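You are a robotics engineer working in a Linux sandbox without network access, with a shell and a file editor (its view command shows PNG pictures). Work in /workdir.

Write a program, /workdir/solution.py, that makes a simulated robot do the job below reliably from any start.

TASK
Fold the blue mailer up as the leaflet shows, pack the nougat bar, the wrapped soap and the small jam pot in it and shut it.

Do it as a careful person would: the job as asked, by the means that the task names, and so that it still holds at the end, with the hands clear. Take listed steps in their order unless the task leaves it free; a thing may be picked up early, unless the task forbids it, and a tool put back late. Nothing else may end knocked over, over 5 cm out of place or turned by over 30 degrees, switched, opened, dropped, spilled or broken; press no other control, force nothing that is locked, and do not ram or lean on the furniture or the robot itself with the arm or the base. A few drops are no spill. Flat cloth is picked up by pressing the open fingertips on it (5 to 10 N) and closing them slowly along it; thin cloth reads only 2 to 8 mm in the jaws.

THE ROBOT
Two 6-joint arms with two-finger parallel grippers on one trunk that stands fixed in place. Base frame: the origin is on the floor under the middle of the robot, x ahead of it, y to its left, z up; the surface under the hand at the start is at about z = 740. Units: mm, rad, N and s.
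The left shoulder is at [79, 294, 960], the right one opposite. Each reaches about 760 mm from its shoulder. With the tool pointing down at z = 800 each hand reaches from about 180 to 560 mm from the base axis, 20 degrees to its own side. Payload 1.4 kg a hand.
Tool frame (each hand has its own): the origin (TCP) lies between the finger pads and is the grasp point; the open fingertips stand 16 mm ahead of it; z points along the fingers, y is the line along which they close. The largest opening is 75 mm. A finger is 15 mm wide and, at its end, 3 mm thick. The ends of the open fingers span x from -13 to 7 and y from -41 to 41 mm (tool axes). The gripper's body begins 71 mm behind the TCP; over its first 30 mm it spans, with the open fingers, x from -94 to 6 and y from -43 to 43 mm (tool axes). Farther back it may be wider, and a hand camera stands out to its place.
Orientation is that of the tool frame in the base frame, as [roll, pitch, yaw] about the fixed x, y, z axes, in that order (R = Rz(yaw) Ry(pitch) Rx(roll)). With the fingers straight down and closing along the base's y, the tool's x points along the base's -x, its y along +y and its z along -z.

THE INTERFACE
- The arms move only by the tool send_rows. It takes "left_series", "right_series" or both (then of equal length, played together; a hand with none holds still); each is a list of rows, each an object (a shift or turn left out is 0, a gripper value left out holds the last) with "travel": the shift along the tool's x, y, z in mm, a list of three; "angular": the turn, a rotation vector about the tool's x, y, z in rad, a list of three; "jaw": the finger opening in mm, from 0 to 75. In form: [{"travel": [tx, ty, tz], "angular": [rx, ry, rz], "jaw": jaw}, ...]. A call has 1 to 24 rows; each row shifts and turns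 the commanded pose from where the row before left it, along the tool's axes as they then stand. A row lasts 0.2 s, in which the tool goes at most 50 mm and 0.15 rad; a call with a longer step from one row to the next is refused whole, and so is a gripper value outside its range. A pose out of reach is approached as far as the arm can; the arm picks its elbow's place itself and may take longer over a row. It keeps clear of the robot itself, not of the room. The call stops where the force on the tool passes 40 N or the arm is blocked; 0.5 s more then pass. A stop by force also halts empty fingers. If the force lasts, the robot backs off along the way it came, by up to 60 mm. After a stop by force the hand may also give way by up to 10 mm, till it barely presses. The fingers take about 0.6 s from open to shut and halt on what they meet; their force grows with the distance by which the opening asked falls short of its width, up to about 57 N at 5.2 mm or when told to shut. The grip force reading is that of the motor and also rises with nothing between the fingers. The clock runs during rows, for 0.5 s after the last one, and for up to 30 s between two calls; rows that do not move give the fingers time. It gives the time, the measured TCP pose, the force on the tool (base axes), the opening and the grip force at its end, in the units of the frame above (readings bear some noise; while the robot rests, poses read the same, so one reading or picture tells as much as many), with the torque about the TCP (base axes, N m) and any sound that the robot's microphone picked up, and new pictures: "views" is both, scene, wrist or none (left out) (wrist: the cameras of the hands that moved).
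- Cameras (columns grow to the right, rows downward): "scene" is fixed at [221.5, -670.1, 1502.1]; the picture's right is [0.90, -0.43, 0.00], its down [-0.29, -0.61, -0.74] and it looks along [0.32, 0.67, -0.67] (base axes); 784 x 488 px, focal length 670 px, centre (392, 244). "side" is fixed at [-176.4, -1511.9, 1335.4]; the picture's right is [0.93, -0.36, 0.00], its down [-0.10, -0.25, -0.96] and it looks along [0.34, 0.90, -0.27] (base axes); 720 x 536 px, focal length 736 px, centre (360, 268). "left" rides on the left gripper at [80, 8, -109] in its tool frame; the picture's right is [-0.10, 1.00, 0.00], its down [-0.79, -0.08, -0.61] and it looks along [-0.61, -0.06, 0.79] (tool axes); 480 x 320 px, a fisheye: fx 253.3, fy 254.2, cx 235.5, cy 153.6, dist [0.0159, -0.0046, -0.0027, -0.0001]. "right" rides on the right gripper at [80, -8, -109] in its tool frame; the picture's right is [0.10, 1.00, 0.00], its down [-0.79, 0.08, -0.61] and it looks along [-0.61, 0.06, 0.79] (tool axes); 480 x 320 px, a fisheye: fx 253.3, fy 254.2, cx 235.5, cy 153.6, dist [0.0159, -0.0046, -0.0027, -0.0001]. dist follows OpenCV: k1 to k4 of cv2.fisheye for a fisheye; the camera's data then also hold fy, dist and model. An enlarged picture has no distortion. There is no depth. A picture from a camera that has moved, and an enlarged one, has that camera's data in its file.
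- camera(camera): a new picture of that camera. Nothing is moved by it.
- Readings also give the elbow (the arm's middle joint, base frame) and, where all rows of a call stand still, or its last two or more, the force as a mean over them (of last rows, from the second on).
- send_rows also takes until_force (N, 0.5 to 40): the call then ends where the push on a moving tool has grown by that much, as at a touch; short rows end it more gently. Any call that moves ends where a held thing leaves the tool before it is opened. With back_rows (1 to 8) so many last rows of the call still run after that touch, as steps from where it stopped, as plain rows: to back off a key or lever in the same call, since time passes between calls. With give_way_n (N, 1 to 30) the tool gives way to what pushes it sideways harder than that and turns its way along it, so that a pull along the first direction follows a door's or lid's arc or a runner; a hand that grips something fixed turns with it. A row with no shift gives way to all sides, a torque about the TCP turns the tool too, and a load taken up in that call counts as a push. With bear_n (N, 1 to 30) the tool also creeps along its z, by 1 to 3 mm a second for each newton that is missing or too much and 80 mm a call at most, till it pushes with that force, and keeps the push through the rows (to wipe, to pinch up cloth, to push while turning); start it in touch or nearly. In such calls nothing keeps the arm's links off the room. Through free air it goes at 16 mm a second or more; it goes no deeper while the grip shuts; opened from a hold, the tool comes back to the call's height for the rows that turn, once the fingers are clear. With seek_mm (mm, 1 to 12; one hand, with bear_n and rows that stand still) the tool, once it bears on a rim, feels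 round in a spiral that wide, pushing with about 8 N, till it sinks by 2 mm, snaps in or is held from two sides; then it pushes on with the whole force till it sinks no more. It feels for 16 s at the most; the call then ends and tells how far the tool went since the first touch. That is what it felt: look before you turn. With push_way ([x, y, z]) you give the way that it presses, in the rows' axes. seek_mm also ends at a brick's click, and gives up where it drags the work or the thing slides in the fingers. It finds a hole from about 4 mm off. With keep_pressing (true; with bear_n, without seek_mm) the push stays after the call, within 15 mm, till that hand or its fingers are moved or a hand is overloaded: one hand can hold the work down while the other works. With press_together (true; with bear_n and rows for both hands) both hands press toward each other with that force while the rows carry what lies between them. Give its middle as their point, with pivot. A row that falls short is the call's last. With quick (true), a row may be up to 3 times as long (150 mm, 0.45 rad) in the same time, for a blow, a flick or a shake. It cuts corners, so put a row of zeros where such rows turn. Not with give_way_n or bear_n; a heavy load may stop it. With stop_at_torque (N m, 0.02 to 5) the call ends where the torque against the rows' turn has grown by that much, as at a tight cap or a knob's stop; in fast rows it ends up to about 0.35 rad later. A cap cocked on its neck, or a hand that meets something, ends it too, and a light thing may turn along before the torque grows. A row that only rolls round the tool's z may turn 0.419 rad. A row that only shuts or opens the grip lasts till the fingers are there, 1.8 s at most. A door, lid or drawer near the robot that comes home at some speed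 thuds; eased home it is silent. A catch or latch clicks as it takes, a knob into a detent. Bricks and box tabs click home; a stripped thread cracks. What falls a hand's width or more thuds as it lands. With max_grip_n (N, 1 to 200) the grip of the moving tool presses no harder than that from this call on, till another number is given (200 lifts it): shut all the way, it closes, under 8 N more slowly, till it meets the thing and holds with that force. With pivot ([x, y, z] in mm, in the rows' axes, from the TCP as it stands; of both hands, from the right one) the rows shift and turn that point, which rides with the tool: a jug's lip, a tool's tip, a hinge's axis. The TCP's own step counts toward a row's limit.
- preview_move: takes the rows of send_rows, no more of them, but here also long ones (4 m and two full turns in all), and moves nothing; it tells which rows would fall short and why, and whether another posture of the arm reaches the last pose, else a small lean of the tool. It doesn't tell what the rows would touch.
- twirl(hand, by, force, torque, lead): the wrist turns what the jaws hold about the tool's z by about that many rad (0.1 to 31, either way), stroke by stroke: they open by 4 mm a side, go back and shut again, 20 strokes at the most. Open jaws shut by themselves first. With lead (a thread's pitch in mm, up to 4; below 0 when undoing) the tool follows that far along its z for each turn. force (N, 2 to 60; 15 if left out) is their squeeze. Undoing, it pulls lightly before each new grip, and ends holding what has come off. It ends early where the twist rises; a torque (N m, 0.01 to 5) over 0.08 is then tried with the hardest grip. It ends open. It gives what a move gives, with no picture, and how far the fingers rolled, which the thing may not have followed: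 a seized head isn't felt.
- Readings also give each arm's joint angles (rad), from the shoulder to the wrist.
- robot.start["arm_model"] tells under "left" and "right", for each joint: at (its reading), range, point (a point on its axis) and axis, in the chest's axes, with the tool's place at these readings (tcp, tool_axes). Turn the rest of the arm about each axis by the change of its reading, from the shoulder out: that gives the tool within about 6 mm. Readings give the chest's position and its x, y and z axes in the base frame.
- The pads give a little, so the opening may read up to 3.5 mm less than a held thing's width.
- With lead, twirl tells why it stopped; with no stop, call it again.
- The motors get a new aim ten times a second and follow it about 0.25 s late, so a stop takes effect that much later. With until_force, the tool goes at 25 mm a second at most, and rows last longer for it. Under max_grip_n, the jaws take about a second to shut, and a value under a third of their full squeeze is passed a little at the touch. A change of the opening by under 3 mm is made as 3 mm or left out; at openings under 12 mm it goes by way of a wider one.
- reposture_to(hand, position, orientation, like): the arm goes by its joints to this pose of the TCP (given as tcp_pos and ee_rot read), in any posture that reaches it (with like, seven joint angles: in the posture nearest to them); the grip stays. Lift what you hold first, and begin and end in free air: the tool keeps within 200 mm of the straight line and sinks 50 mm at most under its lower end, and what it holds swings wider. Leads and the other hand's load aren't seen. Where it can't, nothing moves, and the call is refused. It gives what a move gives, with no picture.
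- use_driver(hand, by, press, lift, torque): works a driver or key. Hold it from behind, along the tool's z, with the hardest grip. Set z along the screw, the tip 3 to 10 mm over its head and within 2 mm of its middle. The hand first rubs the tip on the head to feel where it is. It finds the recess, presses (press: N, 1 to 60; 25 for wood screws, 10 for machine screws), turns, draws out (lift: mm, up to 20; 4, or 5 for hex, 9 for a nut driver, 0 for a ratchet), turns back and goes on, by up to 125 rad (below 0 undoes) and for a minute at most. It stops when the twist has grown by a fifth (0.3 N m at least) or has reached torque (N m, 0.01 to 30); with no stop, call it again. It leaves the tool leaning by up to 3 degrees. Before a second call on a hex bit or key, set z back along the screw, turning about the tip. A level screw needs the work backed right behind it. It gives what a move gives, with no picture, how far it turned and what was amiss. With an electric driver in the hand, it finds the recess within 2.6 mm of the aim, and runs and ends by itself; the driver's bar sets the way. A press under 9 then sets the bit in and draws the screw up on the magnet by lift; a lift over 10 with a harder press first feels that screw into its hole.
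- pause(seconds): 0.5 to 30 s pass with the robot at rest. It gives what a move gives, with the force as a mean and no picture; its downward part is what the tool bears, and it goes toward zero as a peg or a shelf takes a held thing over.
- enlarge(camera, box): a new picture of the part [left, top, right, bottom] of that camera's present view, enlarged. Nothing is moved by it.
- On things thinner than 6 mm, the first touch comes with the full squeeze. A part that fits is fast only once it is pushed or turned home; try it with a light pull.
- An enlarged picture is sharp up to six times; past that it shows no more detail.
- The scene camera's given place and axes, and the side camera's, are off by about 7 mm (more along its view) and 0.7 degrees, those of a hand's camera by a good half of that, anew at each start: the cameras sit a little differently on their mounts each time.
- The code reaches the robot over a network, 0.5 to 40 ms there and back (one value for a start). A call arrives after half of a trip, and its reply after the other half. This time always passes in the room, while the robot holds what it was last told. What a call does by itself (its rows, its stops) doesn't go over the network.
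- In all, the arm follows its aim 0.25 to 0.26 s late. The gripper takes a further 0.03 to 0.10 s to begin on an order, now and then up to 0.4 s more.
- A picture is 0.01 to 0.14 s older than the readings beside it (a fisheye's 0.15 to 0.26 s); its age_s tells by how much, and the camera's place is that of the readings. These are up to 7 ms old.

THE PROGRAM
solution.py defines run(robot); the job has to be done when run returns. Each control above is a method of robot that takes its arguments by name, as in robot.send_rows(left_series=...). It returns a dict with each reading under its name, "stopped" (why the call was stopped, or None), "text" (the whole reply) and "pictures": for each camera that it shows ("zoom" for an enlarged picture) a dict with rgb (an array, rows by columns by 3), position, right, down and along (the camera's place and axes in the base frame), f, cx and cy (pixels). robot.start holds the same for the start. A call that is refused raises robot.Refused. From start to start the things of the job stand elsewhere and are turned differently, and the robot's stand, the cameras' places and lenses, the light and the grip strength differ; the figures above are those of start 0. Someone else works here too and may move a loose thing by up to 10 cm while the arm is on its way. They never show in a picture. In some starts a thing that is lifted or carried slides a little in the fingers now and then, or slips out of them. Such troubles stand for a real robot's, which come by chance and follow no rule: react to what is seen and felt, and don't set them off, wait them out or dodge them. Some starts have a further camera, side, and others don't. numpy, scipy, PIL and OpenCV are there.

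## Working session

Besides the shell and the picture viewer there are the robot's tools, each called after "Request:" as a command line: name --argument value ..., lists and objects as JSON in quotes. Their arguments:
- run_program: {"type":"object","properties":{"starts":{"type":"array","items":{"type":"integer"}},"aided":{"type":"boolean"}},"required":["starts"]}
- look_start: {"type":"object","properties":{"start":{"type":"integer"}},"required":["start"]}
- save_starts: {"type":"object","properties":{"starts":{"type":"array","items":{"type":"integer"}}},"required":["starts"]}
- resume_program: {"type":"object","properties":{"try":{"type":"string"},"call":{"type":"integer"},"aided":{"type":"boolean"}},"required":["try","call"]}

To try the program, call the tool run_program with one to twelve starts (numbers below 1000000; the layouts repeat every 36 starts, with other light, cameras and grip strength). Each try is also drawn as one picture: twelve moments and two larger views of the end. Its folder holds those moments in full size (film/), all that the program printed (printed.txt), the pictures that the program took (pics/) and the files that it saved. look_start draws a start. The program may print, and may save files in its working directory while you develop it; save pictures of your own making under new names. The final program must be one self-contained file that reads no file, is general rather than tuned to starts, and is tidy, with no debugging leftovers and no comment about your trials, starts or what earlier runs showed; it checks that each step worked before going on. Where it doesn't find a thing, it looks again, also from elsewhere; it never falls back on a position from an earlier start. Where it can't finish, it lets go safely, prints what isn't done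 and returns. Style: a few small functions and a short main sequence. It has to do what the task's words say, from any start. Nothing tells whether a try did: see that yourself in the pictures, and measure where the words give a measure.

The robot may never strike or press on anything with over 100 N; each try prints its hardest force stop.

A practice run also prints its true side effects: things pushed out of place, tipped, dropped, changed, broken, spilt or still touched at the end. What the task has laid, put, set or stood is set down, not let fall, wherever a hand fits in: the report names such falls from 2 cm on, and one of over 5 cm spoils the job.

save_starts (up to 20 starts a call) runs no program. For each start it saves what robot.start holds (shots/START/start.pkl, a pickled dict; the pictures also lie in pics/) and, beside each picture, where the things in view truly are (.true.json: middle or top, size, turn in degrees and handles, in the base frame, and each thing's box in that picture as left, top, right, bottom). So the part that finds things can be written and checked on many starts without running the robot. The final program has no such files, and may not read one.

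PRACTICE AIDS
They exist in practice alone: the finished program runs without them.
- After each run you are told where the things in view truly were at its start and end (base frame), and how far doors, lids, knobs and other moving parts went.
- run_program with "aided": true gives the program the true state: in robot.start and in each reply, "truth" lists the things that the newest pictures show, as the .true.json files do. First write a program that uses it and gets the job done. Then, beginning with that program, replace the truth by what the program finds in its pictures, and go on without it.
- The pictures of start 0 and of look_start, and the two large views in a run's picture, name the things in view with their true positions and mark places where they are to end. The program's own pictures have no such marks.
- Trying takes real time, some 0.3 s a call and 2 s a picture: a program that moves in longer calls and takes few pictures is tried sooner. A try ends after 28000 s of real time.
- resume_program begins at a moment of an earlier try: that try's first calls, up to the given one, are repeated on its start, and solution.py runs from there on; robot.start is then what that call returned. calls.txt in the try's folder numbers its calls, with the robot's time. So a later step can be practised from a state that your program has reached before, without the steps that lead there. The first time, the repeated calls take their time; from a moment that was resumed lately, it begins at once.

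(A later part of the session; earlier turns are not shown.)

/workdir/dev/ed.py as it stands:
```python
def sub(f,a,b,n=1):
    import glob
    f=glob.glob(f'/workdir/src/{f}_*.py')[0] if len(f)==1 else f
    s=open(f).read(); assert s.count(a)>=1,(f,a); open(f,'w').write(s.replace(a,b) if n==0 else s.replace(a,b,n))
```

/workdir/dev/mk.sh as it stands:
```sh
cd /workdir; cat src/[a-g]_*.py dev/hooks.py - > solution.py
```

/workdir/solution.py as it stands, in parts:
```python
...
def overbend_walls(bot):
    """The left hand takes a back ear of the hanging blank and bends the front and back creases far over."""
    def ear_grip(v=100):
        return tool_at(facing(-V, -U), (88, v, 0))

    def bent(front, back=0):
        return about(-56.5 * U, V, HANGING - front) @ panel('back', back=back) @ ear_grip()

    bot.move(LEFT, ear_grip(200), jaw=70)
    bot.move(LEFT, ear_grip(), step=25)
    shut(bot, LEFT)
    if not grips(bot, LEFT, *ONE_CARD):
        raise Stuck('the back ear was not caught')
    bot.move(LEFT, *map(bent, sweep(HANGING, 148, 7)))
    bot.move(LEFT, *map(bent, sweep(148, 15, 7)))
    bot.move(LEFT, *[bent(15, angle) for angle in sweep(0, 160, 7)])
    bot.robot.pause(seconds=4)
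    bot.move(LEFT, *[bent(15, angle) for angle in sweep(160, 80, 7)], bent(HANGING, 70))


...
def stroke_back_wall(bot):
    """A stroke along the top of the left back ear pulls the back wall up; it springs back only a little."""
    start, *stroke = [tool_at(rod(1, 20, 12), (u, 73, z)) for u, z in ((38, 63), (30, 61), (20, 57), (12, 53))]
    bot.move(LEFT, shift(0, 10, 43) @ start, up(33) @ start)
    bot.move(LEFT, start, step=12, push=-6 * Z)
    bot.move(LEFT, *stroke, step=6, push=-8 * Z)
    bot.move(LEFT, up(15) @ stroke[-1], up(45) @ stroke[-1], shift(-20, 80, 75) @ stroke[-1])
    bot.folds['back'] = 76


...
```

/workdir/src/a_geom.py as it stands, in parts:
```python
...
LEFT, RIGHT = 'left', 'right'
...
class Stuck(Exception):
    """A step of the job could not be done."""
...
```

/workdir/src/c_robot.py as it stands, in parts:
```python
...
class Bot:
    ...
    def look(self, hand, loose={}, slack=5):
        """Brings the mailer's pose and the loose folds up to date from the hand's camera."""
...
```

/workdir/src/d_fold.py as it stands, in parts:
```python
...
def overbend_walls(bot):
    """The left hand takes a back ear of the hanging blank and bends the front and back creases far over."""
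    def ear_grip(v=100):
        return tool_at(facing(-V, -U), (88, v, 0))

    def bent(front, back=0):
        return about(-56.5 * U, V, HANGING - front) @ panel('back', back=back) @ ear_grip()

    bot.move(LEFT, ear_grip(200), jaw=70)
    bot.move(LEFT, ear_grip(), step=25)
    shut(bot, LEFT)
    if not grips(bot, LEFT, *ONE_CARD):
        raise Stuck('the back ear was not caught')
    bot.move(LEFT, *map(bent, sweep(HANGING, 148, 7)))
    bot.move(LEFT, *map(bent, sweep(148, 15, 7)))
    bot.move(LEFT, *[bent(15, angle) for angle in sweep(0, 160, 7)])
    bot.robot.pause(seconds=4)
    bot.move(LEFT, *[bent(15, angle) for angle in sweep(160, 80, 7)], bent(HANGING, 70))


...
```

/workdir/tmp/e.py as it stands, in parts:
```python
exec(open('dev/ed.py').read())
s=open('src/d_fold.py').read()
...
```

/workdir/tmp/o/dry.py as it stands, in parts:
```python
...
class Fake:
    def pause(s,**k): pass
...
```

View /workdir/tmp/v.png

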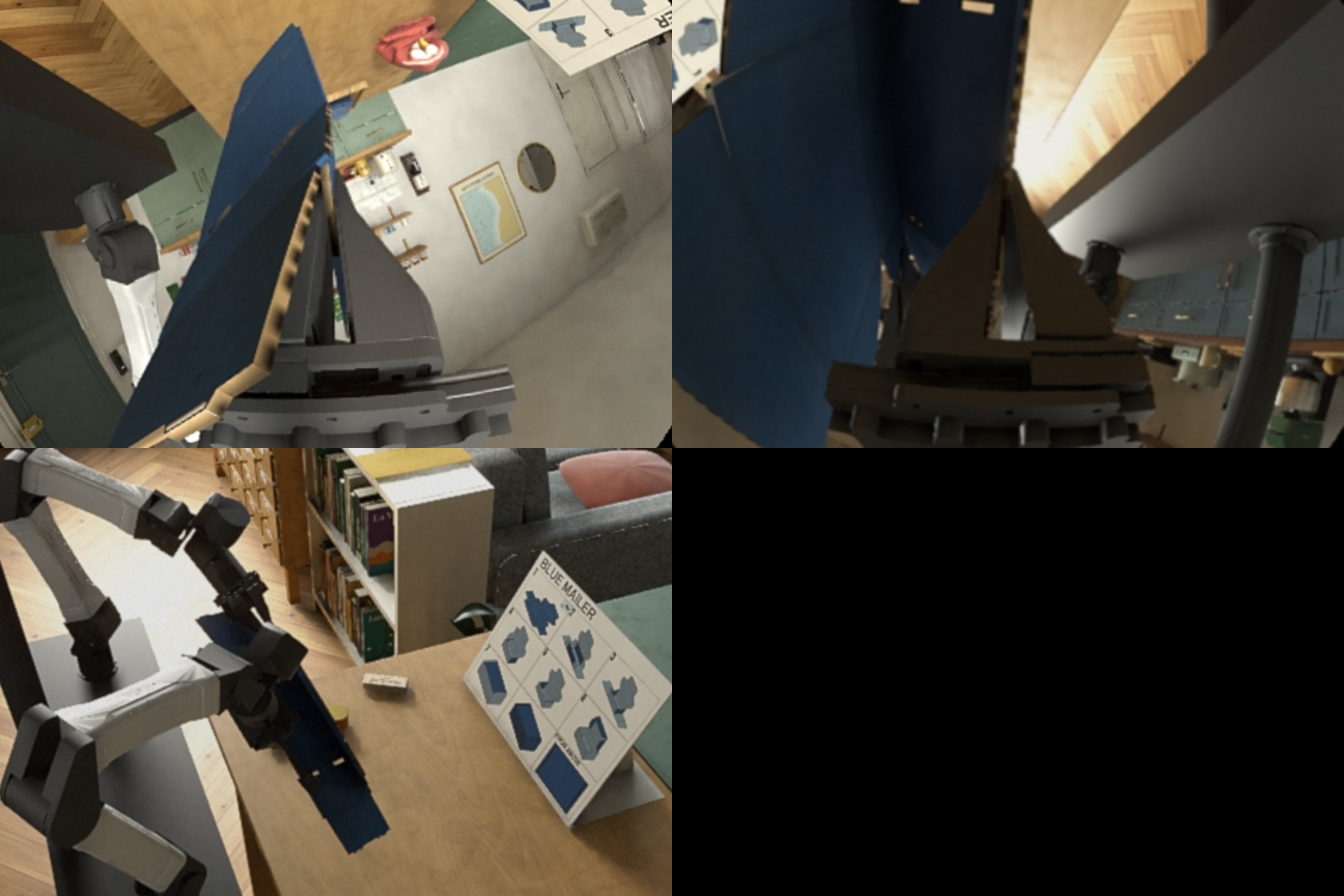

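```bash
cd /workdir && mkdir -p old/src100 && cp src/*.py old/src100/ && python3 - <<'E'
exec(open('dev/ed.py').read())
sub('d','bot.robot.pause(seconds=4)','bot.robot.pause(seconds=25)')
E
sh dev/mk.sh <<'E'
_rf=release_front
def release_front(b):
    b.look(LEFT,{'back':4}); raise Stuck('dev end')
run=whole
E
diff old/src100/d_fold.py src/d_fold.py
```

```text
178c178
<     bot.robot.pause(seconds=4)
---
>     bot.robot.pause(seconds=25)
```

Request:
run_program --starts '[351,226,220,44]' --aided true

```text
start 351: the program ran to its end; ended at 281 s after 172 calls; force stops 0; side effects: none; picture: runs/105_start351/film.png
truly, at the start (base frame, mm): blue mailer middle [424.0, -146.0, 741.0], turned -40.0 degrees; nougat bar middle [572.0, 187.0, 748.0], turned 148.0 degrees; blue mailer inside top [426.0, -143.0, 743.0], turned -40.0 degrees; wrapped soap middle [340.0, 123.0, 750.0], turned 9.0 degrees; small jam pot middle [447.0, 122.0, 755.0], turned -174.0 degrees; blue mailer left front ear middle [281.0, -137.0, 741.0], turned to -0.0 degrees (shut 90.0, open 0.0); blue mailer left outer wall middle [329.0, -66.0, 741.0], turned to -0.0 degrees (shut 90.0, open 0.0); blue mailer left wall top middle [303.0, -44.0, 741.0], turned to 0.0 degrees (shut 90.0, open 0.0); blue mailer front wall middle [368.0, -212.0, 741.0], turned to 0.0 degrees (shut 90.0, open 0.0); blue mailer left inner wall middle [278.0, -23.0, 741.0], turned to 0.0 degrees (shut 90.0, open 0.0); blue mailer left lid wing middle [455.0, 54.0, 741.0], turned to 0.0 degrees (shut 90.0, open 0.0); blue mailer left back ear middle [391.0, -6.0, 741.0], turned to 0.0 degrees (shut 90.0, open 0.0); blue mailer back wall middle [480.0, -79.0, 741.0], turned to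 -0.0 degrees (shut 90.0, open 0.0); blue mailer right front ear middle [456.0, -285.0, 741.0], turned to -0.0 degrees (shut 90.0, open 0.0); blue mailer right outer wall middle [518.0, -226.0, 741.0], turned to -0.0 degrees (shut 90.0, open 0.0); blue mailer lid middle [535.0, -14.0, 741.0], turned to -0.0 degrees (shut 90.0, open 0.0)
truly, at the end (base frame, mm): blue mailer middle [389.0, -180.0, 741.0], turned -115.0 degrees; nougat bar middle [572.0, 187.0, 748.0], turned 148.0 degrees; blue mailer inside top [392.0, -182.0, 743.0], turned -115.0 degrees; wrapped soap middle [340.0, 123.0, 750.0], turned 9.0 degrees; small jam pot middle [447.0, 122.0, 755.0], turned -174.0 degrees; blue mailer right lid wing middle [420.0, -310.0, 855.0], turned to 0.4 degrees (shut 90.0, open 0.0); blue mailer right inner wall middle [308.0, -353.0, 744.0], turned to 1.2 degrees (shut 90.0, open 0.0); blue mailer right wall top middle [322.0, -323.0, 742.0], turned to 1.2 degrees (shut 90.0, open 0.0); blue mailer right back ear middle [398.0, -311.0, 770.0], turned to -1.2 degrees (shut 90.0, open 0.0); blue mailer right front ear middle [275.0, -253.0, 766.0], turned to -1.2 degrees (shut 90.0, open 0.0); blue mailer right outer wall middle [336.0, -292.0, 742.0], turned to 0.4 degrees (shut 90.0, open 0.0); blue mailer tuck flap middle [481.0, -223.0, 934.0], turned to 0.4 degrees (shut 90.0, open 0.0); blue mailer lid middle [464.0, -215.0, 854.0], turned to 0.1 degrees (shut 90.0, open 0.0); blue mailer back wall middle [447.0, -207.0, 771.0], turned to 76.5 degrees (shut 90.0, open 0.0); blue mailer front wall middle [324.0, -149.0, 768.0], turned to 59.8 degrees (shut 90.0, open 0.0); blue mailer left lid wing middle [509.0, -121.0, 855.0], turned to 0.0 degrees (shut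 90.0, open 0.0)
truly, parts that move: blue mailer left front ear turns from 90 (shut) to 0 (open) degrees: -0 at the start, -2.8 to 166.8 on the way, 88 at the end; blue mailer left outer wall turns from 90 (shut) to 0 (open) degrees: -0 at the start, -3.9 to 90.4 on the way, 51.1 at the end; blue mailer left wall top turns from 90 (shut) to 0 (open) degrees: 0 at the start, -0.5 to 64.2 on the way, 33.8 at the end; blue mailer front wall turns from 90 (shut) to 0 (open) degrees: 0 at the start, 0 to 138.3 on the way, 59.8 at the end; blue mailer left inner wall turns from 90 (shut) to 0 (open) degrees: 0 at the start, -0.1 to 117.6 on the way, 68.4 at the end; blue mailer left lid wing turns from 90 (shut) to 0 (open) degrees: 0 at the start, 0 to 0 on the way, 0 at the end; blue mailer left back ear turns from 90 (shut) to 0 (open) degrees: 0 at the start, -0.7 to 171.9 on the way, 87.3 at the end; blue mailer back wall turns from 90 (shut) to 0 (open) degrees: -0 at the start, -2 to 92.4 on the way, 76.5 at the end
Stopped: dev end. Not done: folding it, packing the goods, shutting the lid

start 226: the program ran to its end; ended at 274 s after 169 calls; force stops 0; side effects: none; picture: runs/105_start226/film.png
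truly, at the start (base frame, mm): blue mailer middle [474.0, -308.0, 741.0], turned -117.0 degrees; nougat bar middle [711.0, -30.0, 748.0], turned 100.0 degrees; blue mailer inside top [478.0, -310.0, 743.0], turned -117.0 degrees; wrapped soap middle [497.0, 14.0, 750.0], turned 66.0 degrees; small jam pot middle [417.0, -14.0, 755.0], turned -51.0 degrees; blue mailer right front ear middle [346.0, -373.0, 741.0], turned to -0.0 degrees (shut 90.0, open 0.0); blue mailer front wall middle [397.0, -269.0, 741.0], turned to 0.0 degrees (shut 90.0, open 0.0); blue mailer right outer wall middle [418.0, -419.0, 741.0], turned to -0.0 degrees (shut 90.0, open 0.0); blue mailer right wall top middle [403.0, -449.0, 741.0], turned to 0.0 degrees (shut 90.0, open 0.0); blue mailer right inner wall middle [388.0, -479.0, 741.0], turned to 0.0 degrees (shut 90.0, open 0.0); blue mailer left front ear middle [449.0, -167.0, 741.0], turned to -0.0 degrees (shut 90.0, open 0.0); blue mailer right back ear middle [499.0, -450.0, 741.0], turned to 0.0 degrees (shut 90.0, open 0.0); blue mailer back wall middle [552.0, -348.0, 741.0], turned to -0.0 degrees (shut 90.0, open 0.0); blue mailer left outer wall middle [530.0, -198.0, 741.0], turned to -0.0 degrees (shut 90.0, open 0.0); blue mailer left wall top middle [545.0, -168.0, 741.0], turned to 0.0 degrees (shut 90.0, open 0.0); blue mailer left back ear middle [602.0, -244.0, 741.0], turned to 0.0 degrees (shut 90.0, open 0.0)
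truly, at the end (base frame, mm): blue mailer middle [388.0, -175.0, 741.0], turned -114.0 degrees; nougat bar middle [711.0, -30.0, 748.0], turned 100.0 degrees; blue mailer inside top [392.0, -177.0, 743.0], turned -114.0 degrees; wrapped soap middle [509.0, 43.0, 750.0], turned 72.0 degrees; small jam pot middle [441.0, 65.0, 755.0], turned -23.0 degrees; blue mailer right lid wing middle [422.0, -306.0, 855.0], turned to 0.0 degrees (shut 90.0, open 0.0); blue mailer right inner wall middle [309.0, -350.0, 744.0], turned to 1.2 degrees (shut 90.0, open 0.0); blue mailer right wall top middle [323.0, -319.0, 742.0], turned to 1.2 degrees (shut 90.0, open 0.0); blue mailer right front ear middle [277.0, -252.0, 767.0], turned to -1.3 degrees (shut 90.0, open 0.0); blue mailer right back ear middle [399.0, -307.0, 770.0], turned to -1.3 degrees (shut 90.0, open 0.0); blue mailer right outer wall middle [337.0, -289.0, 742.0], turned to 0.4 degrees (shut 90.0, open 0.0); blue mailer tuck flap middle [483.0, -218.0, 933.0], turned to 0.7 degrees (shut 90.0, open 0.0); blue mailer lid middle [465.0, -210.0, 854.0], turned to 0.0 degrees (shut 90.0, open 0.0); blue mailer front wall middle [324.0, -147.0, 769.0], turned to 63.8 degrees (shut 90.0, open 0.0); blue mailer back wall middle [446.0, -202.0, 771.0], turned to 75.8 degrees (shut 90.0, open 0.0); blue mailer left lid wing middle [508.0, -115.0, 855.0], turned to 0.0 degrees (shut 90.0, open 0.0)
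truly, parts that move: blue mailer right front ear turns from 90 (shut) to 0 (open) degrees: -0 at the start, -1.9 to -0 on the way, -1.3 at the end; blue mailer front wall turns from 90 (shut) to 0 (open) degrees: 0 at the start, 0 to 137.3 on the way, 63.8 at the end; blue mailer right outer wall turns from 90 (shut) to 0 (open) degrees: -0 at the start, -1 to 2.4 on the way, 0.4 at the end; blue mailer right wall top turns from 90 (shut) to 0 (open) degrees: 0 at the start, 0 to 6.1 on the way, 1.2 at the end; blue mailer right inner wall turns from 90 (shut) to 0 (open) degrees: 0 at the start, 0 to 5.1 on the way, 1.2 at the end; blue mailer left front ear turns from 90 (shut) to 0 (open) degrees: -0 at the start, -1.9 to 165.7 on the way, 87.7 at the end; blue mailer right back ear turns from 90 (shut) to 0 (open) degrees: 0 at the start, -1.4 to 0 on the way, -1.3 at the end; blue mailer back wall turns from 90 (shut) to 0 (open) degrees: -0 at the start, -2.8 to 92.4 on the way, 75.8 at the end
Stopped: dev end. Not done: folding it, packing the goods, shutting the lid

start 220: the program ran to its end; ended at 283 s after 176 calls; force stops 1, the hardest at 40 N; side effects: none; picture: runs/105_start220/film.png
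truly, at the start (base frame, mm): blue mailer middle [441.0, -288.0, 741.0], turned -115.0 degrees; nougat bar middle [515.0, 36.0, 748.0], turned 166.0 degrees; blue mailer inside top [445.0, -290.0, 743.0], turned -115.0 degrees; wrapped soap middle [416.0, -19.0, 750.0], turned 17.0 degrees; small jam pot middle [340.0, 20.0, 755.0], turned 104.0 degrees; blue mailer right front ear middle [315.0, -356.0, 741.0], turned to -0.0 degrees (shut 90.0, open 0.0); blue mailer front wall middle [362.0, -251.0, 741.0], turned to 0.0 degrees (shut 90.0, open 0.0); blue mailer right outer wall middle [389.0, -400.0, 741.0], turned to -0.0 degrees (shut 90.0, open 0.0); blue mailer right wall top middle [374.0, -431.0, 741.0], turned to 0.0 degrees (shut 90.0, open 0.0); blue mailer right inner wall middle [360.0, -461.0, 741.0], turned to 0.0 degrees (shut 90.0, open 0.0); blue mailer right back ear middle [470.0, -428.0, 741.0], turned to 0.0 degrees (shut 90.0, open 0.0); blue mailer back wall middle [520.0, -325.0, 741.0], turned to -0.0 degrees (shut 90.0, open 0.0); blue mailer left front ear middle [412.0, -148.0, 741.0], turned to -0.0 degrees (shut 90.0, open 0.0); blue mailer left outer wall middle [493.0, -175.0, 741.0], turned to -0.0 degrees (shut 90.0, open 0.0); blue mailer left wall top middle [507.0, -145.0, 741.0], turned to 0.0 degrees (shut 90.0, open 0.0); blue mailer right lid wing middle [554.0, -456.0, 741.0], turned to 0.0 degrees (shut 90.0, open 0.0)
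truly, at the end (base frame, mm): blue mailer middle [393.0, -180.0, 741.0], turned -115.0 degrees; nougat bar middle [515.0, 36.0, 748.0], turned 166.0 degrees; blue mailer inside top [397.0, -181.0, 743.0], turned -115.0 degrees; wrapped soap middle [434.0, 60.0, 750.0], turned 16.0 degrees; small jam pot middle [340.0, 20.0, 755.0], turned 104.0 degrees; blue mailer right lid wing middle [427.0, -310.0, 855.0], turned to 0.0 degrees (shut 90.0, open 0.0); blue mailer right inner wall middle [314.0, -354.0, 744.0], turned to 1.2 degrees (shut 90.0, open 0.0); blue mailer right wall top middle [328.0, -323.0, 742.0], turned to 1.2 degrees (shut 90.0, open 0.0); blue mailer right back ear middle [404.0, -311.0, 770.0], turned to -1.3 degrees (shut 90.0, open 0.0); blue mailer right front ear middle [281.0, -255.0, 767.0], turned to -1.3 degrees (shut 90.0, open 0.0); blue mailer right outer wall middle [342.0, -293.0, 742.0], turned to 0.4 degrees (shut 90.0, open 0.0); blue mailer tuck flap middle [487.0, -223.0, 934.0], turned to 1.3 degrees (shut 90.0, open 0.0); blue mailer lid middle [470.0, -215.0, 854.0], turned to 0.2 degrees (shut 90.0, open 0.0); blue mailer back wall middle [452.0, -206.0, 771.0], turned to 75.9 degrees (shut 90.0, open 0.0); blue mailer front wall middle [329.0, -150.0, 768.0], turned to 61.9 degrees (shut 90.0, open 0.0); blue mailer left lid wing middle [514.0, -120.0, 855.0], turned to 0.0 degrees (shut 90.0, open 0.0)
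truly, parts that move: blue mailer right front ear turns from 90 (shut) to 0 (open) degrees: -0 at the start, -1.9 to -0 on the way, -1.3 at the end; blue mailer front wall turns from 90 (shut) to 0 (open) degrees: 0 at the start, 0 to 137.1 on the way, 61.9 at the end; blue mailer right outer wall turns from 90 (shut) to 0 (open) degrees: -0 at the start, -0.8 to 2.4 on the way, 0.4 at the end; blue mailer right wall top turns from 90 (shut) to 0 (open) degrees: 0 at the start, 0 to 6.3 on the way, 1.2 at the end; blue mailer right inner wall turns from 90 (shut) to 0 (open) degrees: 0 at the start, 0 to 5.3 on the way, 1.2 at the end; blue mailer right back ear turns from 90 (shut) to 0 (open) degrees: 0 at the start, -1.3 to 0 on the way, -1.3 at the end; blue mailer back wall turns from 90 (shut) to 0 (open) degrees: -0 at the start, -3.1 to 92.4 on the way, 75.9 at the end; blue mailer left front ear turns from 90 (shut) to 0 (open) degrees: -0 at the start, -1.9 to 170.8 on the way, 89.3 at the end
Stopped: dev end. Not done: folding it, packing the goods, shutting the lid

start 44: the program ran to its end; ended at 265 s after 163 calls; force stops 0; side effects: none; picture: runs/105_start44/film.png
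truly, at the start (base frame, mm): blue mailer middle [456.0, -181.0, 741.0], turned -95.0 degrees; nougat bar middle [486.0, 140.0, 748.0], turned 116.0 degrees; blue mailer inside top [460.0, -181.0, 743.0], turned -95.0 degrees; wrapped soap middle [684.0, 50.0, 750.0], turned 136.0 degrees; small jam pot middle [680.0, 146.0, 755.0], turned -144.0 degrees; blue mailer front wall middle [369.0, -173.0, 741.0], turned to 0.0 degrees (shut 90.0, open 0.0); blue mailer left front ear middle [381.0, -58.0, 741.0], turned to -0.0 degrees (shut 90.0, open 0.0); blue mailer right front ear middle [359.0, -287.0, 741.0], turned to -0.0 degrees (shut 90.0, open 0.0); blue mailer left outer wall middle [468.0, -58.0, 741.0], turned to -0.0 degrees (shut 90.0, open 0.0); blue mailer left wall top middle [471.0, -24.0, 741.0], turned to 0.0 degrees (shut 90.0, open 0.0); blue mailer left inner wall middle [474.0, 9.0, 741.0], turned to 0.0 degrees (shut 90.0, open 0.0); blue mailer right outer wall middle [444.0, -304.0, 741.0], turned to -0.0 degrees (shut 90.0, open 0.0); blue mailer right wall top middle [441.0, -338.0, 741.0], turned to 0.0 degrees (shut 90.0, open 0.0); blue mailer back wall middle [542.0, -189.0, 741.0], turned to -0.0 degrees (shut 90.0, open 0.0); blue mailer left back ear middle [552.0, -75.0, 741.0], turned to 0.0 degrees (shut 90.0, open 0.0); blue mailer right inner wall middle [437.0, -371.0, 741.0], turned to 0.0 degrees (shut 90.0, open 0.0)
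truly, at the end (base frame, mm): blue mailer middle [403.0, -177.0, 741.0], turned -114.0 degrees; nougat bar middle [486.0, 140.0, 748.0], turned 116.0 degrees; blue mailer inside top [407.0, -178.0, 743.0], turned -114.0 degrees; wrapped soap middle [684.0, 50.0, 750.0], turned 136.0 degrees; small jam pot middle [680.0, 146.0, 755.0], turned -144.0 degrees; blue mailer right lid wing middle [436.0, -306.0, 855.0], turned to 0.1 degrees (shut 90.0, open 0.0); blue mailer right inner wall middle [324.0, -351.0, 743.0], turned to 1.2 degrees (shut 90.0, open 0.0); blue mailer right wall top middle [338.0, -320.0, 742.0], turned to 1.1 degrees (shut 90.0, open 0.0); blue mailer right back ear middle [414.0, -308.0, 770.0], turned to -1.3 degrees (shut 90.0, open 0.0); blue mailer right front ear middle [290.0, -251.0, 766.0], turned to -1.2 degrees (shut 90.0, open 0.0); blue mailer right outer wall middle [352.0, -290.0, 742.0], turned to 0.3 degrees (shut 90.0, open 0.0); blue mailer tuck flap middle [496.0, -219.0, 934.0], turned to 0.6 degrees (shut 90.0, open 0.0); blue mailer lid middle [479.0, -211.0, 854.0], turned to 0.0 degrees (shut 90.0, open 0.0); blue mailer back wall middle [461.0, -203.0, 771.0], turned to 76.7 degrees (shut 90.0, open 0.0); blue mailer front wall middle [338.0, -147.0, 767.0], turned to 59.0 degrees (shut 90.0, open 0.0); blue mailer left lid wing middle [523.0, -116.0, 855.0], turned to 0.0 degrees (shut 90.0, open 0.0)
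truly, parts that move: blue mailer front wall turns from 90 (shut) to 0 (open) degrees: 0 at the start, 0 to 139.1 on the way, 59 at the end; blue mailer left front ear turns from 90 (shut) to 0 (open) degrees: -0 at the start, -3.8 to 166.8 on the way, 88 at the end; blue mailer right front ear turns from 90 (shut) to 0 (open) degrees: -0 at the start, -3.8 to -0 on the way, -1.2 at the end; blue mailer left outer wall turns from 90 (shut) to 0 (open) degrees: -0 at the start, -5.3 to 90.4 on the way, 51.3 at the end; blue mailer left wall top turns from 90 (shut) to 0 (open) degrees: 0 at the start, -0.9 to 66.9 on the way, 35.3 at the end; blue mailer left inner wall turns from 90 (shut) to 0 (open) degrees: 0 at the start, -0.4 to 119 on the way, 69.3 at the end; blue mailer right outer wall turns from 90 (shut) to 0 (open) degrees: -0 at the start, -1.6 to 2.4 on the way, 0.3 at the end; blue mailer right wall top turns from 90 (shut) to 0 (open) degrees: 0 at the start, 0 to 6.2 on the way, 1.1 at the end
Stopped: dev end. Not done: folding it, packing the goods, shutting the lid
```

```bash
cd /workdir && cp old/final100.py solution.py; for s in 351 226 220 44; do echo == $s; grep -E "overbend_walls to (27|67)|LOOK . r regrasp|stroke_back_wall to|raise_side to -8,(71|77)|squeeze_side|TEXT.*force" runs/105_start$s/log.txt | cut -c1-170; done; for s in 086_start226 086_start220 075_start44; do echo == $s;  grep -E "(overbend|crease)_walls to (27|67,100)|LOOK . r (regrasp|hold)" runs/$s/log.txt | cut -c1-170; done
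```

```text
== 351
112 l 161 overbend_walls to 27,100,-8 e -6,-1,18 F 0,-1,6 w 2.0 g59 | fw=42 low=-4 [326,-54,207] y22 t38
114 l 190 overbend_walls to 67,100,30 e 1,0,1 F -1,0,-4 w 2.0 g59 | fw=34 bw=66 [334,-49,210] y19 t44
  LOOK 6 r regrasp_front n=98/113 d [ 0.  0. -1.  2.  0.  0.] box 397,-280,-12.3 f=58.0(59.7) b=65.6(65.9) l=0.9(0.3) | 395,-278,0] y-12 t0
143 l 240 stroke_back_wall to 38,73,96 e -1,1,1 F -4,1,3 w 0.0 g46 | fw=89 bw=61 [382,-178,0] y-26 t0
144 l 241 stroke_back_wall to 38,73,63 e -3,0,-2 F -4,1,8 w 0.0 g46 | fw=89 bw=64 [382,-178,0] y-26 t0
145 l 243 stroke_back_wall to 12,73,53 e -5,0,-7 F 3,0,4 w 0.0 g45 | lbe=95 fw=89 bw=92 [382,-178,0] y-26 t0
146 l 244 stroke_back_wall to -8,153,128 e -0,1,-0 F 4,-0,-2 w 0.0 g46 | fw=89 bw=80 [382,-178,0] y-26 t0
154 l 261 raise_side to -8,71,58 e -1,1,2 F -3,4,4 w 69.2 g0 | lwt=50 liw=13 fw=89 lbe=93 bw=79 [384,-179,0] y-27 t0
155 l 262 raise_side to -8,77,17 e 6,-3,7 F -5,4,3 w 36.8 g1 | liw=80 lwt=64 lbe=94 fw=89 bw=80 [384,-179,0] y-27 t0
158 l 266 squeeze_side to -8,90,13 e 5,-1,2 F -1,1,-2 w 8.4 g47 | liw=118 lwt=62 fw=89 bw=81 [383,-178,0] y-26 t0
159 l 267 squeeze_side to -8,90,15 e 5,-1,1 F -1,1,0 w 8.4 g46 | liw=118 lwt=62 fw=89 bw=82 [383,-178,0] y-26 t0
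== 226
109 l 155 overbend_walls to 27,100,-8 e -7,-1,17 F 1,2,-1 w 2.2 g53 | fw=46 low=-4 [310,-56,205] y22 t38
111 l 184 overbend_walls to 67,100,30 e -1,0,-0 F -1,1,-4 w 2.2 g53 | fw=34 bw=65 [321,-50,207] y19 t44
  LOOK 6 r regrasp_front n=105/121 d [ 3. -1. -1.  2. -0.  2.] box 412,-281,-12.2 f=58.0(63.6) b=65.4(65.3) l=0.8(0.3) | 393,-277,0] y-12 t0
140 l 233 stroke_back_wall to 38,73,96 e -0,-1,1 F -5,1,2 w 0.0 g41 | fw=90 lbe=87 bw=62 [382,-176,1] y-26 t0
141 l 234 stroke_back_wall to 38,73,63 e -5,-1,-3 F -8,1,10 w 0.0 g41 | fw=90 bw=66 [382,-176,0] y-26 t0
142 l 236 stroke_back_wall to 12,73,53 e -4,-1,-7 F 4,-1,3 w 0.0 g40 | lbe=93 fw=90 bw=92 [382,-176,0] y-26 t0
143 l 237 stroke_back_wall to -8,153,128 e -1,1,-2 F 5,1,-2 w 0.0 g40 | fw=90 bw=79 lbe=87 [382,-176,1] y-26 t0
151 l 253 raise_side to -8,71,58 e 1,0,3 F -6,5,4 w 70.0 g0 | lwt=50 liw=14 fw=90 lbe=93 bw=78 [385,-176,1] y-26 t1
152 l 256 raise_side to -8,77,17 e 7,-4,8 F -2,3,3 w 36.7 g1 | liw=82 lwt=61 lbe=93 fw=90 bw=79 [385,-177,1] y-27 t0
155 l 259 squeeze_side to -8,90,13 e 7,-2,4 F 2,-1,1 w 11.7 g7 | liw=122 lwt=53 fw=89 bw=80 [386,-175,1] y-26 t0
156 l 260 squeeze_side to -8,90,15 e 6,-0,2 F 3,-3,-0 w 8.4 g36 | liw=122 lwt=57 fw=89 bw=81 [386,-175,1] y-25 t0
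== 220
   TEXT 84 stopped in row 9 (right hand): the force on the tool passed its limit at 40 N (the readings are from after the stop); the commanded pose is now the me
115 l 162 overbend_walls to 27,100,-8 e -10,-1,18 F -2,1,3 w 2.2 g51 | fw=45 low=-5 [326,-60,206] y21 t39
117 l 191 overbend_walls to 67,100,30 e -0,-0,-1 F -2,0,-5 w 2.0 g51 | fw=32 bw=67 [333,-54,206] y18 t46
  LOOK 6 r regrasp_front n=103/117 d [ 1. -0.  2. -2. -2.  0.] box 393,-281,-11.5 f=58.0(61.8) b=66.7(66.8) l=0.4(0.4) | 394,-282,0] y-11 t0
147 l 241 stroke_back_wall to 38,73,96 e 0,1,0 F -4,2,4 w 0.0 g36 | fw=89 bw=59 [388,-180,0] y-26 t0
148 l 242 stroke_back_wall to 38,73,63 e -2,-1,-2 F -5,1,9 w 0.0 g36 | fw=89 bw=63 [388,-180,0] y-26 t0
149 l 244 stroke_back_wall to 12,73,53 e -4,-1,-8 F 2,-1,4 w 0.0 g36 | lbe=95 fw=89 bw=92 [388,-180,0] y-26 t0
150 l 246 stroke_back_wall to -8,153,128 e 1,0,-2 F -0,-1,-2 w 0.0 g36 | fw=89 bw=79 [388,-180,1] y-26 t0
158 l 262 raise_side to -8,71,58 e 1,1,2 F -4,3,3 w 69.2 g0 | lwt=52 liw=13 fw=89 lbe=94 bw=78 [388,-179,0] y-26 t0
159 l 264 raise_side to -8,77,17 e 6,-2,4 F -3,2,3 w 36.6 g1 | lwt=58 fw=89 bw=79 [388,-180,0] y-27 t0
162 l 268 squeeze_side to -8,90,13 e 5,-1,1 F 5,-3,-3 w 8.3 g39 | liw=122 lwt=58 fw=89 bw=81 [387,-178,0] y-26 t0
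163 l 269 squeeze_side to -8,90,15 e 4,-0,-0 F 5,-3,-1 w 8.3 g39 | liw=122 lwt=58 fw=89 bw=81 [387,-178,0] y-25 t0
== 44
103 l 145 overbend_walls to 27,100,-8 e -6,-1,17 F -1,-3,9 w 2.1 g58 | fw=40 low=-5 [338,-52,209] y22 t40
105 l 174 overbend_walls to 67,100,30 e -2,1,1 F -0,-1,-3 w 2.1 g57 | fw=34 bw=65 [345,-46,213] y19 t45
  LOOK 5 r regrasp_front n=105/116 d [ 0.  0.  2. -0.  0.  0.] box 395,-280,-11.4 f=58.0(58.8) b=65.8(65.4) l=0.2(0.3) | 404,-275,0] y-12 t0
134 l 222 stroke_back_wall to 38,73,96 e -0,0,1 F -6,1,4 w 0.0 g41 | fw=90 bw=61 [392,-173,0] y-26 t0
135 l 223 stroke_back_wall to 38,73,63 e -3,-1,-1 F -1,2,7 w 0.0 g41 | fw=90 bw=62 [392,-173,0] y-26 t0
136 l 225 stroke_back_wall to 12,73,53 e -6,-1,-6 F 5,-0,4 w 0.0 g41 | lbe=95 fw=90 bw=92 [392,-173,0] y-26 t0
137 l 227 stroke_back_wall to -8,153,128 e 2,1,-0 F 5,-1,-3 w 0.0 g42 | fw=90 bw=80 [392,-173,0] y-26 t0
145 l 243 raise_side to -8,71,58 e 2,1,1 F -4,3,2 w 69.3 g0 | lwt=53 liw=14 fw=90 lbe=93 bw=79 [396,-175,0] y-26 t0
146 l 245 raise_side to -8,77,17 e 7,-2,8 F -1,2,4 w 35.7 g1 | liw=79 lwt=67 lbe=93 fw=90 bw=80 [396,-175,0] y-26 t0
149 l 250 squeeze_side to -8,90,13 e 4,-2,3 F -3,0,-0 w 9.9 g2 | liw=119 lwt=60 fw=90 bw=82 [396,-174,1] y-26 t0
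150 l 251 squeeze_side to -8,90,15 e 4,0,2 F 3,-2,-1 w 8.4 g53 | liw=119 lwt=61 fw=90 bw=82 [396,-174,1] y-26 t0
== 086_start226
120 l 169 crease_walls to 27,100,-8 e -7,-1,20 F 1,2,2 w 2.2 g53 | fw=47 low=-6 [311,-58,204] y20 t39
122 l 177 crease_walls to 67,100,30 e 0,0,-2 F -1,1,-5 w 2.2 g53 | fw=33 bw=66 [320,-52,205] y18 t45
123 l 178 crease_walls to 67,100,30 e -0,0,-1 F 1,0,1 w 60.1 g0 | fw=34 bw=66 [320,-51,206] y18 t45
  LOOK 7 r regrasp_front n=103/116 d [ 3. -1. -1.  4. -2.  2.] box 414,-283,-12.2 f=58.0(62.6) b=66.6(65.6) l=0.0(0.5) | 394,-278,0] y-12 t0
== 086_start220
105 l 146 crease_walls to 27,100,-8 e -5,-0,17 F -0,-1,7 w 2.2 g51 | fw=41 low=-6 [329,-56,207] y22 t40
107 l 153 crease_walls to 67,100,30 e -1,1,1 F -2,0,-3 w 2.0 g51 | fw=34 bw=65 [338,-52,210] y19 t45
108 l 155 crease_walls to 67,100,30 e -1,0,0 F 1,-0,2 w 60.4 g0 | fw=34 bw=65 [339,-52,210] y19 t44
  LOOK 5 r regrasp_front n=102/117 d [ 0. -0.  2.  0.  1.  0.] box 396,-279,-11.5 f=58.0(59.8) b=64.1(64.4) l=0.8(0.3) | 397,-280,0] y-12 t0
== 075_start44
109 l 154 crease_walls to 27,100,-8 e -5,-0,20 F 1,1,7 w 2.1 | fw=45 low=-7 [338,-55,207] y20 t40
111 l 161 crease_walls to 67,100,30 e -1,0,0 F -2,1,-5 w 2.1 | fw=34 bw=65 [347,-50,208] y18 t46
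112 l 162 crease_walls to 67,100,30 e -0,-0,0 F 1,1,1 w 60.0 | fw=34 bw=65 [347,-50,209] y18 t45
```

```bash
cd /workdir && python3 - <<'E'
exec(open('dev/ed.py').read())
sub('d','''    """The left hand takes a back ear of the hanging blank and bends the front and back creases far over."""''','''    """By a back ear of the hanging blank, bends the front and back creases far over and lets the back one set."""''')
sub('d',"bot.folds['back'] = 76","bot.folds['back'] = 80")
E
cat src/[a-g]_*.py > solution.py; cp solution.py old/final106.py; diff old/final100.py solution.py; python3 -m pyflakes solution.py 2>/dev/null; python3 -c "import ast;ast.parse(open('solution.py').read())"
```

```text
866c866
<     """The left hand takes a back ear of the hanging blank and bends the front and back creases far over."""
---
>     """By a back ear of the hanging blank, bends the front and back creases far over and lets the back one set."""
881c881
<     bot.robot.pause(seconds=4)
---
>     bot.robot.pause(seconds=25)
983c983
<     bot.folds['back'] = 76
---
>     bot.folds['back'] = 80
```

Request:
run_program --starts '[360,361,362,363,364,365,366,367,368,369,370,371]'

```text
start 360: the program ran to its end; ended at 521 s after 317 calls; force stops 0; side effects: none; picture: runs/106_start360/film.png
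truly, at the start (base frame, mm): blue mailer middle [346.0, -114.0, 741.0], turned -109.0 degrees; nougat bar middle [480.0, 195.0, 748.0], turned 162.0 degrees; blue mailer inside top [350.0, -116.0, 743.0], turned -109.0 degrees; wrapped soap middle [369.0, 214.0, 750.0], turned 94.0 degrees; small jam pot middle [298.0, 192.0, 755.0], turned 128.0 degrees; blue mailer front wall middle [264.0, -86.0, 741.0], turned to 0.0 degrees (shut 90.0, open 0.0); blue mailer left front ear middle [302.0, 22.0, 741.0], turned to -0.0 degrees (shut 90.0, open 0.0); blue mailer left outer wall middle [386.0, 3.0, 741.0], turned to -0.0 degrees (shut 90.0, open 0.0); blue mailer back wall middle [429.0, -143.0, 741.0], turned to -0.0 degrees (shut 90.0, open 0.0); blue mailer left wall top middle [397.0, 35.0, 741.0], turned to 0.0 degrees (shut 90.0, open 0.0); blue mailer right front ear middle [228.0, -195.0, 741.0], turned to -0.0 degrees (shut 90.0, open 0.0); blue mailer left back ear middle [464.0, -34.0, 741.0], turned to 0.0 degrees (shut 90.0, open 0.0); blue mailer right outer wall middle [306.0, -232.0, 741.0], turned to -0.0 degrees (shut 90.0, open 0.0); blue mailer left inner wall middle [408.0, 66.0, 741.0], turned to 0.0 degrees (shut 90.0, open 0.0); blue mailer right wall top middle [295.0, -264.0, 741.0], turned to 0.0 degrees (shut 90.0, open 0.0); blue mailer right back ear middle [390.0, -251.0, 741.0], turned to 0.0 degrees (shut 90.0, open 0.0)
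truly, at the end (base frame, mm): blue mailer middle [387.0, -87.0, 741.0], turned -91.0 degrees; nougat bar middle [390.0, -87.0, 751.0], turned 179.0 degrees; blue mailer inside top [391.0, -87.0, 743.0], turned -91.0 degrees; wrapped soap middle [391.0, -42.0, 753.0], turned 177.0 degrees; small jam pot middle [379.0, -136.0, 758.0], turned -177.0 degrees; blue mailer right wall top middle [386.0, -177.0, 803.0], turned to 81.2 degrees (shut 90.0, open 0.0); blue mailer right front ear middle [354.0, -177.0, 771.0], turned to 89.5 degrees (shut 90.0, open 0.0); blue mailer right outer wall middle [386.0, -181.0, 772.0], turned to 89.6 degrees (shut 90.0, open 0.0); blue mailer right inner wall middle [386.0, -174.0, 774.0], turned to 98.1 degrees (shut 90.0, open 0.0); blue mailer right lid wing middle [387.0, -168.0, 778.0], turned to 93.9 degrees (shut 90.0, open 0.0); blue mailer right back ear middle [417.0, -178.0, 770.0], turned to 89.5 degrees (shut 90.0, open 0.0); blue mailer lid middle [387.0, -87.0, 800.0], turned to 91.2 degrees (shut 90.0, open 0.0); blue mailer front wall middle [330.0, -87.0, 772.0], turned to 89.1 degrees (shut 90.0, open 0.0); blue mailer tuck flap middle [333.0, -87.0, 771.0], turned to 88.4 degrees (shut 90.0, open 0.0); blue mailer back wall middle [443.0, -88.0, 772.0], turned to 91.2 degrees (shut 90.0, open 0.0); blue mailer left wall top middle [388.0, 3.0, 803.0], turned to 80.9 degrees (shut 90.0, open 0.0)
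truly, parts that move: blue mailer front wall turns from 90 (shut) to 0 (open) degrees: 0 at the start, 0 to 138.2 on the way, 89.1 at the end; blue mailer left front ear turns from 90 (shut) to 0 (open) degrees: -0 at the start, -2.7 to 167.3 on the way, 89.5 at the end; blue mailer left outer wall turns from 90 (shut) to 0 (open) degrees: -0 at the start, -5.7 to 90.5 on the way, 89.6 at the end; blue mailer back wall turns from 90 (shut) to 0 (open) degrees: -0 at the start, -1 to 136.9 on the way, 91.2 at the end; blue mailer left wall top turns from 90 (shut) to 0 (open) degrees: 0 at the start, -0.8 to 81 on the way, 80.9 at the end; blue mailer right front ear turns from 90 (shut) to 0 (open) degrees: -0 at the start, -2.7 to 172 on the way, 89.5 at the end; blue mailer left back ear turns from 90 (shut) to 0 (open) degrees: 0 at the start, -0.6 to 172 on the way, 89.5 at the end; blue mailer right outer wall turns from 90 (shut) to 0 (open) degrees: -0 at the start, -1.2 to 90.4 on the way, 89.6 at the end
The mailer is folded, packed and shut.

start 361: the program ran to its end; ended at 508 s after 307 calls; force stops 0; side effects: none; picture: runs/106_start361/film.png
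truly, at the start (base frame, mm): blue mailer middle [357.0, -116.0, 741.0], turned -90.0 degrees; nougat bar middle [606.0, 113.0, 748.0], turned 103.0 degrees; blue mailer inside top [361.0, -116.0, 743.0], turned -90.0 degrees; wrapped soap middle [484.0, 109.0, 750.0], turned -23.0 degrees; small jam pot middle [332.0, 160.0, 755.0], turned -97.0 degrees; blue mailer front wall middle [270.0, -116.0, 741.0], turned to 0.0 degrees (shut 90.0, open 0.0); blue mailer left front ear middle [272.0, -1.0, 741.0], turned to -0.0 degrees (shut 90.0, open 0.0); blue mailer left outer wall middle [358.0, 8.0, 741.0], turned to -0.0 degrees (shut 90.0, open 0.0); blue mailer back wall middle [444.0, -117.0, 741.0], turned to -0.0 degrees (shut 90.0, open 0.0); blue mailer left wall top middle [358.0, 42.0, 741.0], turned to 0.0 degrees (shut 90.0, open 0.0); blue mailer right front ear middle [271.0, -231.0, 741.0], turned to -0.0 degrees (shut 90.0, open 0.0); blue mailer left back ear middle [443.0, -2.0, 741.0], turned to 0.0 degrees (shut 90.0, open 0.0); blue mailer right outer wall middle [356.0, -240.0, 741.0], turned to -0.0 degrees (shut 90.0, open 0.0); blue mailer left inner wall middle [358.0, 75.0, 741.0], turned to 0.0 degrees (shut 90.0, open 0.0); blue mailer right wall top middle [356.0, -274.0, 741.0], turned to 0.0 degrees (shut 90.0, open 0.0); blue mailer right back ear middle [442.0, -232.0, 741.0], turned to 0.0 degrees (shut 90.0, open 0.0)
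truly, at the end (base frame, mm): blue mailer middle [394.0, -88.0, 741.0], turned -91.0 degrees; nougat bar middle [396.0, -89.0, 751.0], turned 179.0 degrees; blue mailer inside top [398.0, -88.0, 743.0], turned -91.0 degrees; wrapped soap middle [399.0, -45.0, 753.0], turned -4.0 degrees; small jam pot middle [390.0, -137.0, 758.0], turned -42.0 degrees; blue mailer right wall top middle [393.0, -178.0, 803.0], turned to 81.1 degrees (shut 90.0, open 0.0); blue mailer right front ear middle [361.0, -177.0, 771.0], turned to 89.5 degrees (shut 90.0, open 0.0); blue mailer right outer wall middle [393.0, -181.0, 772.0], turned to 89.6 degrees (shut 90.0, open 0.0); blue mailer right inner wall middle [393.0, -174.0, 774.0], turned to 98.1 degrees (shut 90.0, open 0.0); blue mailer right lid wing middle [393.0, -169.0, 778.0], turned to 92.4 degrees (shut 90.0, open 0.0); blue mailer right back ear middle [424.0, -179.0, 770.0], turned to 89.5 degrees (shut 90.0, open 0.0); blue mailer lid middle [395.0, -88.0, 800.0], turned to 91.2 degrees (shut 90.0, open 0.0); blue mailer front wall middle [337.0, -87.0, 772.0], turned to 89.1 degrees (shut 90.0, open 0.0); blue mailer tuck flap middle [340.0, -87.0, 771.0], turned to 88.4 degrees (shut 90.0, open 0.0); blue mailer back wall middle [450.0, -89.0, 772.0], turned to 91.3 degrees (shut 90.0, open 0.0); blue mailer left wall top middle [396.0, 2.0, 803.0], turned to 80.7 degrees (shut 90.0, open 0.0)
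truly, parts that move: blue mailer front wall turns from 90 (shut) to 0 (open) degrees: 0 at the start, 0 to 138.5 on the way, 89.1 at the end; blue mailer left front ear turns from 90 (shut) to 0 (open) degrees: -0 at the start, -3 to 164.8 on the way, 89.5 at the end; blue mailer left outer wall turns from 90 (shut) to 0 (open) degrees: -0 at the start, -5.5 to 90.4 on the way, 89.6 at the end; blue mailer back wall turns from 90 (shut) to 0 (open) degrees: -0 at the start, -1.2 to 92.4 on the way, 91.3 at the end; blue mailer left wall top turns from 90 (shut) to 0 (open) degrees: 0 at the start, -1.1 to 80.8 on the way, 80.7 at the end; blue mailer right front ear turns from 90 (shut) to 0 (open) degrees: -0 at the start, -3.1 to 172 on the way, 89.5 at the end; blue mailer left back ear turns from 90 (shut) to 0 (open) degrees: 0 at the start, -1.1 to 170.9 on the way, 89.5 at the end; blue mailer right outer wall turns from 90 (shut) to 0 (open) degrees: -0 at the start, -1.2 to 90.4 on the way, 89.6 at the end
The mailer is folded, packed and shut.

start 362: the program ran to its end; ended at 563 s after 339 calls; force stops 0; side effects: none; picture: runs/106_start362/film.png
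truly, at the start (base frame, mm): blue mailer middle [333.0, -110.0, 741.0], turned -89.0 degrees; nougat bar middle [518.0, 203.0, 748.0], turned -71.0 degrees; blue mailer inside top [337.0, -110.0, 743.0], turned -89.0 degrees; wrapped soap middle [417.0, 172.0, 750.0], turned 162.0 degrees; small jam pot middle [238.0, 189.0, 755.0], turned 41.0 degrees; blue mailer front wall middle [247.0, -112.0, 741.0], turned to 0.0 degrees (shut 90.0, open 0.0); blue mailer left outer wall middle [331.0, 14.0, 741.0], turned to -0.0 degrees (shut 90.0, open 0.0); blue mailer back wall middle [420.0, -108.0, 741.0], turned to -0.0 degrees (shut 90.0, open 0.0); blue mailer left front ear middle [245.0, 3.0, 741.0], turned to -0.0 degrees (shut 90.0, open 0.0); blue mailer left back ear middle [417.0, 6.0, 741.0], turned to 0.0 degrees (shut 90.0, open 0.0); blue mailer left wall top middle [330.0, 48.0, 741.0], turned to 0.0 degrees (shut 90.0, open 0.0); blue mailer right outer wall middle [336.0, -234.0, 741.0], turned to -0.0 degrees (shut 90.0, open 0.0); blue mailer left inner wall middle [330.0, 81.0, 741.0], turned to 0.0 degrees (shut 90.0, open 0.0); blue mailer right front ear middle [250.0, -227.0, 741.0], turned to -0.0 degrees (shut 90.0, open 0.0); blue mailer right back ear middle [421.0, -223.0, 741.0], turned to 0.0 degrees (shut 90.0, open 0.0); blue mailer lid middle [506.0, -107.0, 741.0], turned to -0.0 degrees (shut 90.0, open 0.0)
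truly, at the end (base frame, mm): blue mailer middle [385.0, -81.0, 741.0], turned -91.0 degrees; nougat bar middle [389.0, -82.0, 751.0], turned -1.0 degrees; blue mailer inside top [389.0, -81.0, 743.0], turned -91.0 degrees; wrapped soap middle [388.0, -39.0, 753.0], turned 178.0 degrees; small jam pot middle [376.0, -125.0, 758.0], turned 69.0 degrees; blue mailer right wall top middle [384.0, -171.0, 803.0], turned to 81.5 degrees (shut 90.0, open 0.0); blue mailer right front ear middle [352.0, -170.0, 771.0], turned to 89.5 degrees (shut 90.0, open 0.0); blue mailer right outer wall middle [383.0, -174.0, 772.0], turned to 89.6 degrees (shut 90.0, open 0.0); blue mailer right inner wall middle [384.0, -167.0, 774.0], turned to 97.7 degrees (shut 90.0, open 0.0); blue mailer right lid wing middle [384.0, -162.0, 778.0], turned to 92.2 degrees (shut 90.0, open 0.0); blue mailer right back ear middle [414.0, -171.0, 770.0], turned to 89.5 degrees (shut 90.0, open 0.0); blue mailer lid middle [385.0, -81.0, 800.0], turned to 91.2 degrees (shut 90.0, open 0.0); blue mailer front wall middle [328.0, -80.0, 772.0], turned to 89.1 degrees (shut 90.0, open 0.0); blue mailer tuck flap middle [331.0, -80.0, 771.0], turned to 88.4 degrees (shut 90.0, open 0.0); blue mailer back wall middle [441.0, -82.0, 772.0], turned to 91.3 degrees (shut 90.0, open 0.0); blue mailer left wall top middle [386.0, 9.0, 803.0], turned to 80.2 degrees (shut 90.0, open 0.0)
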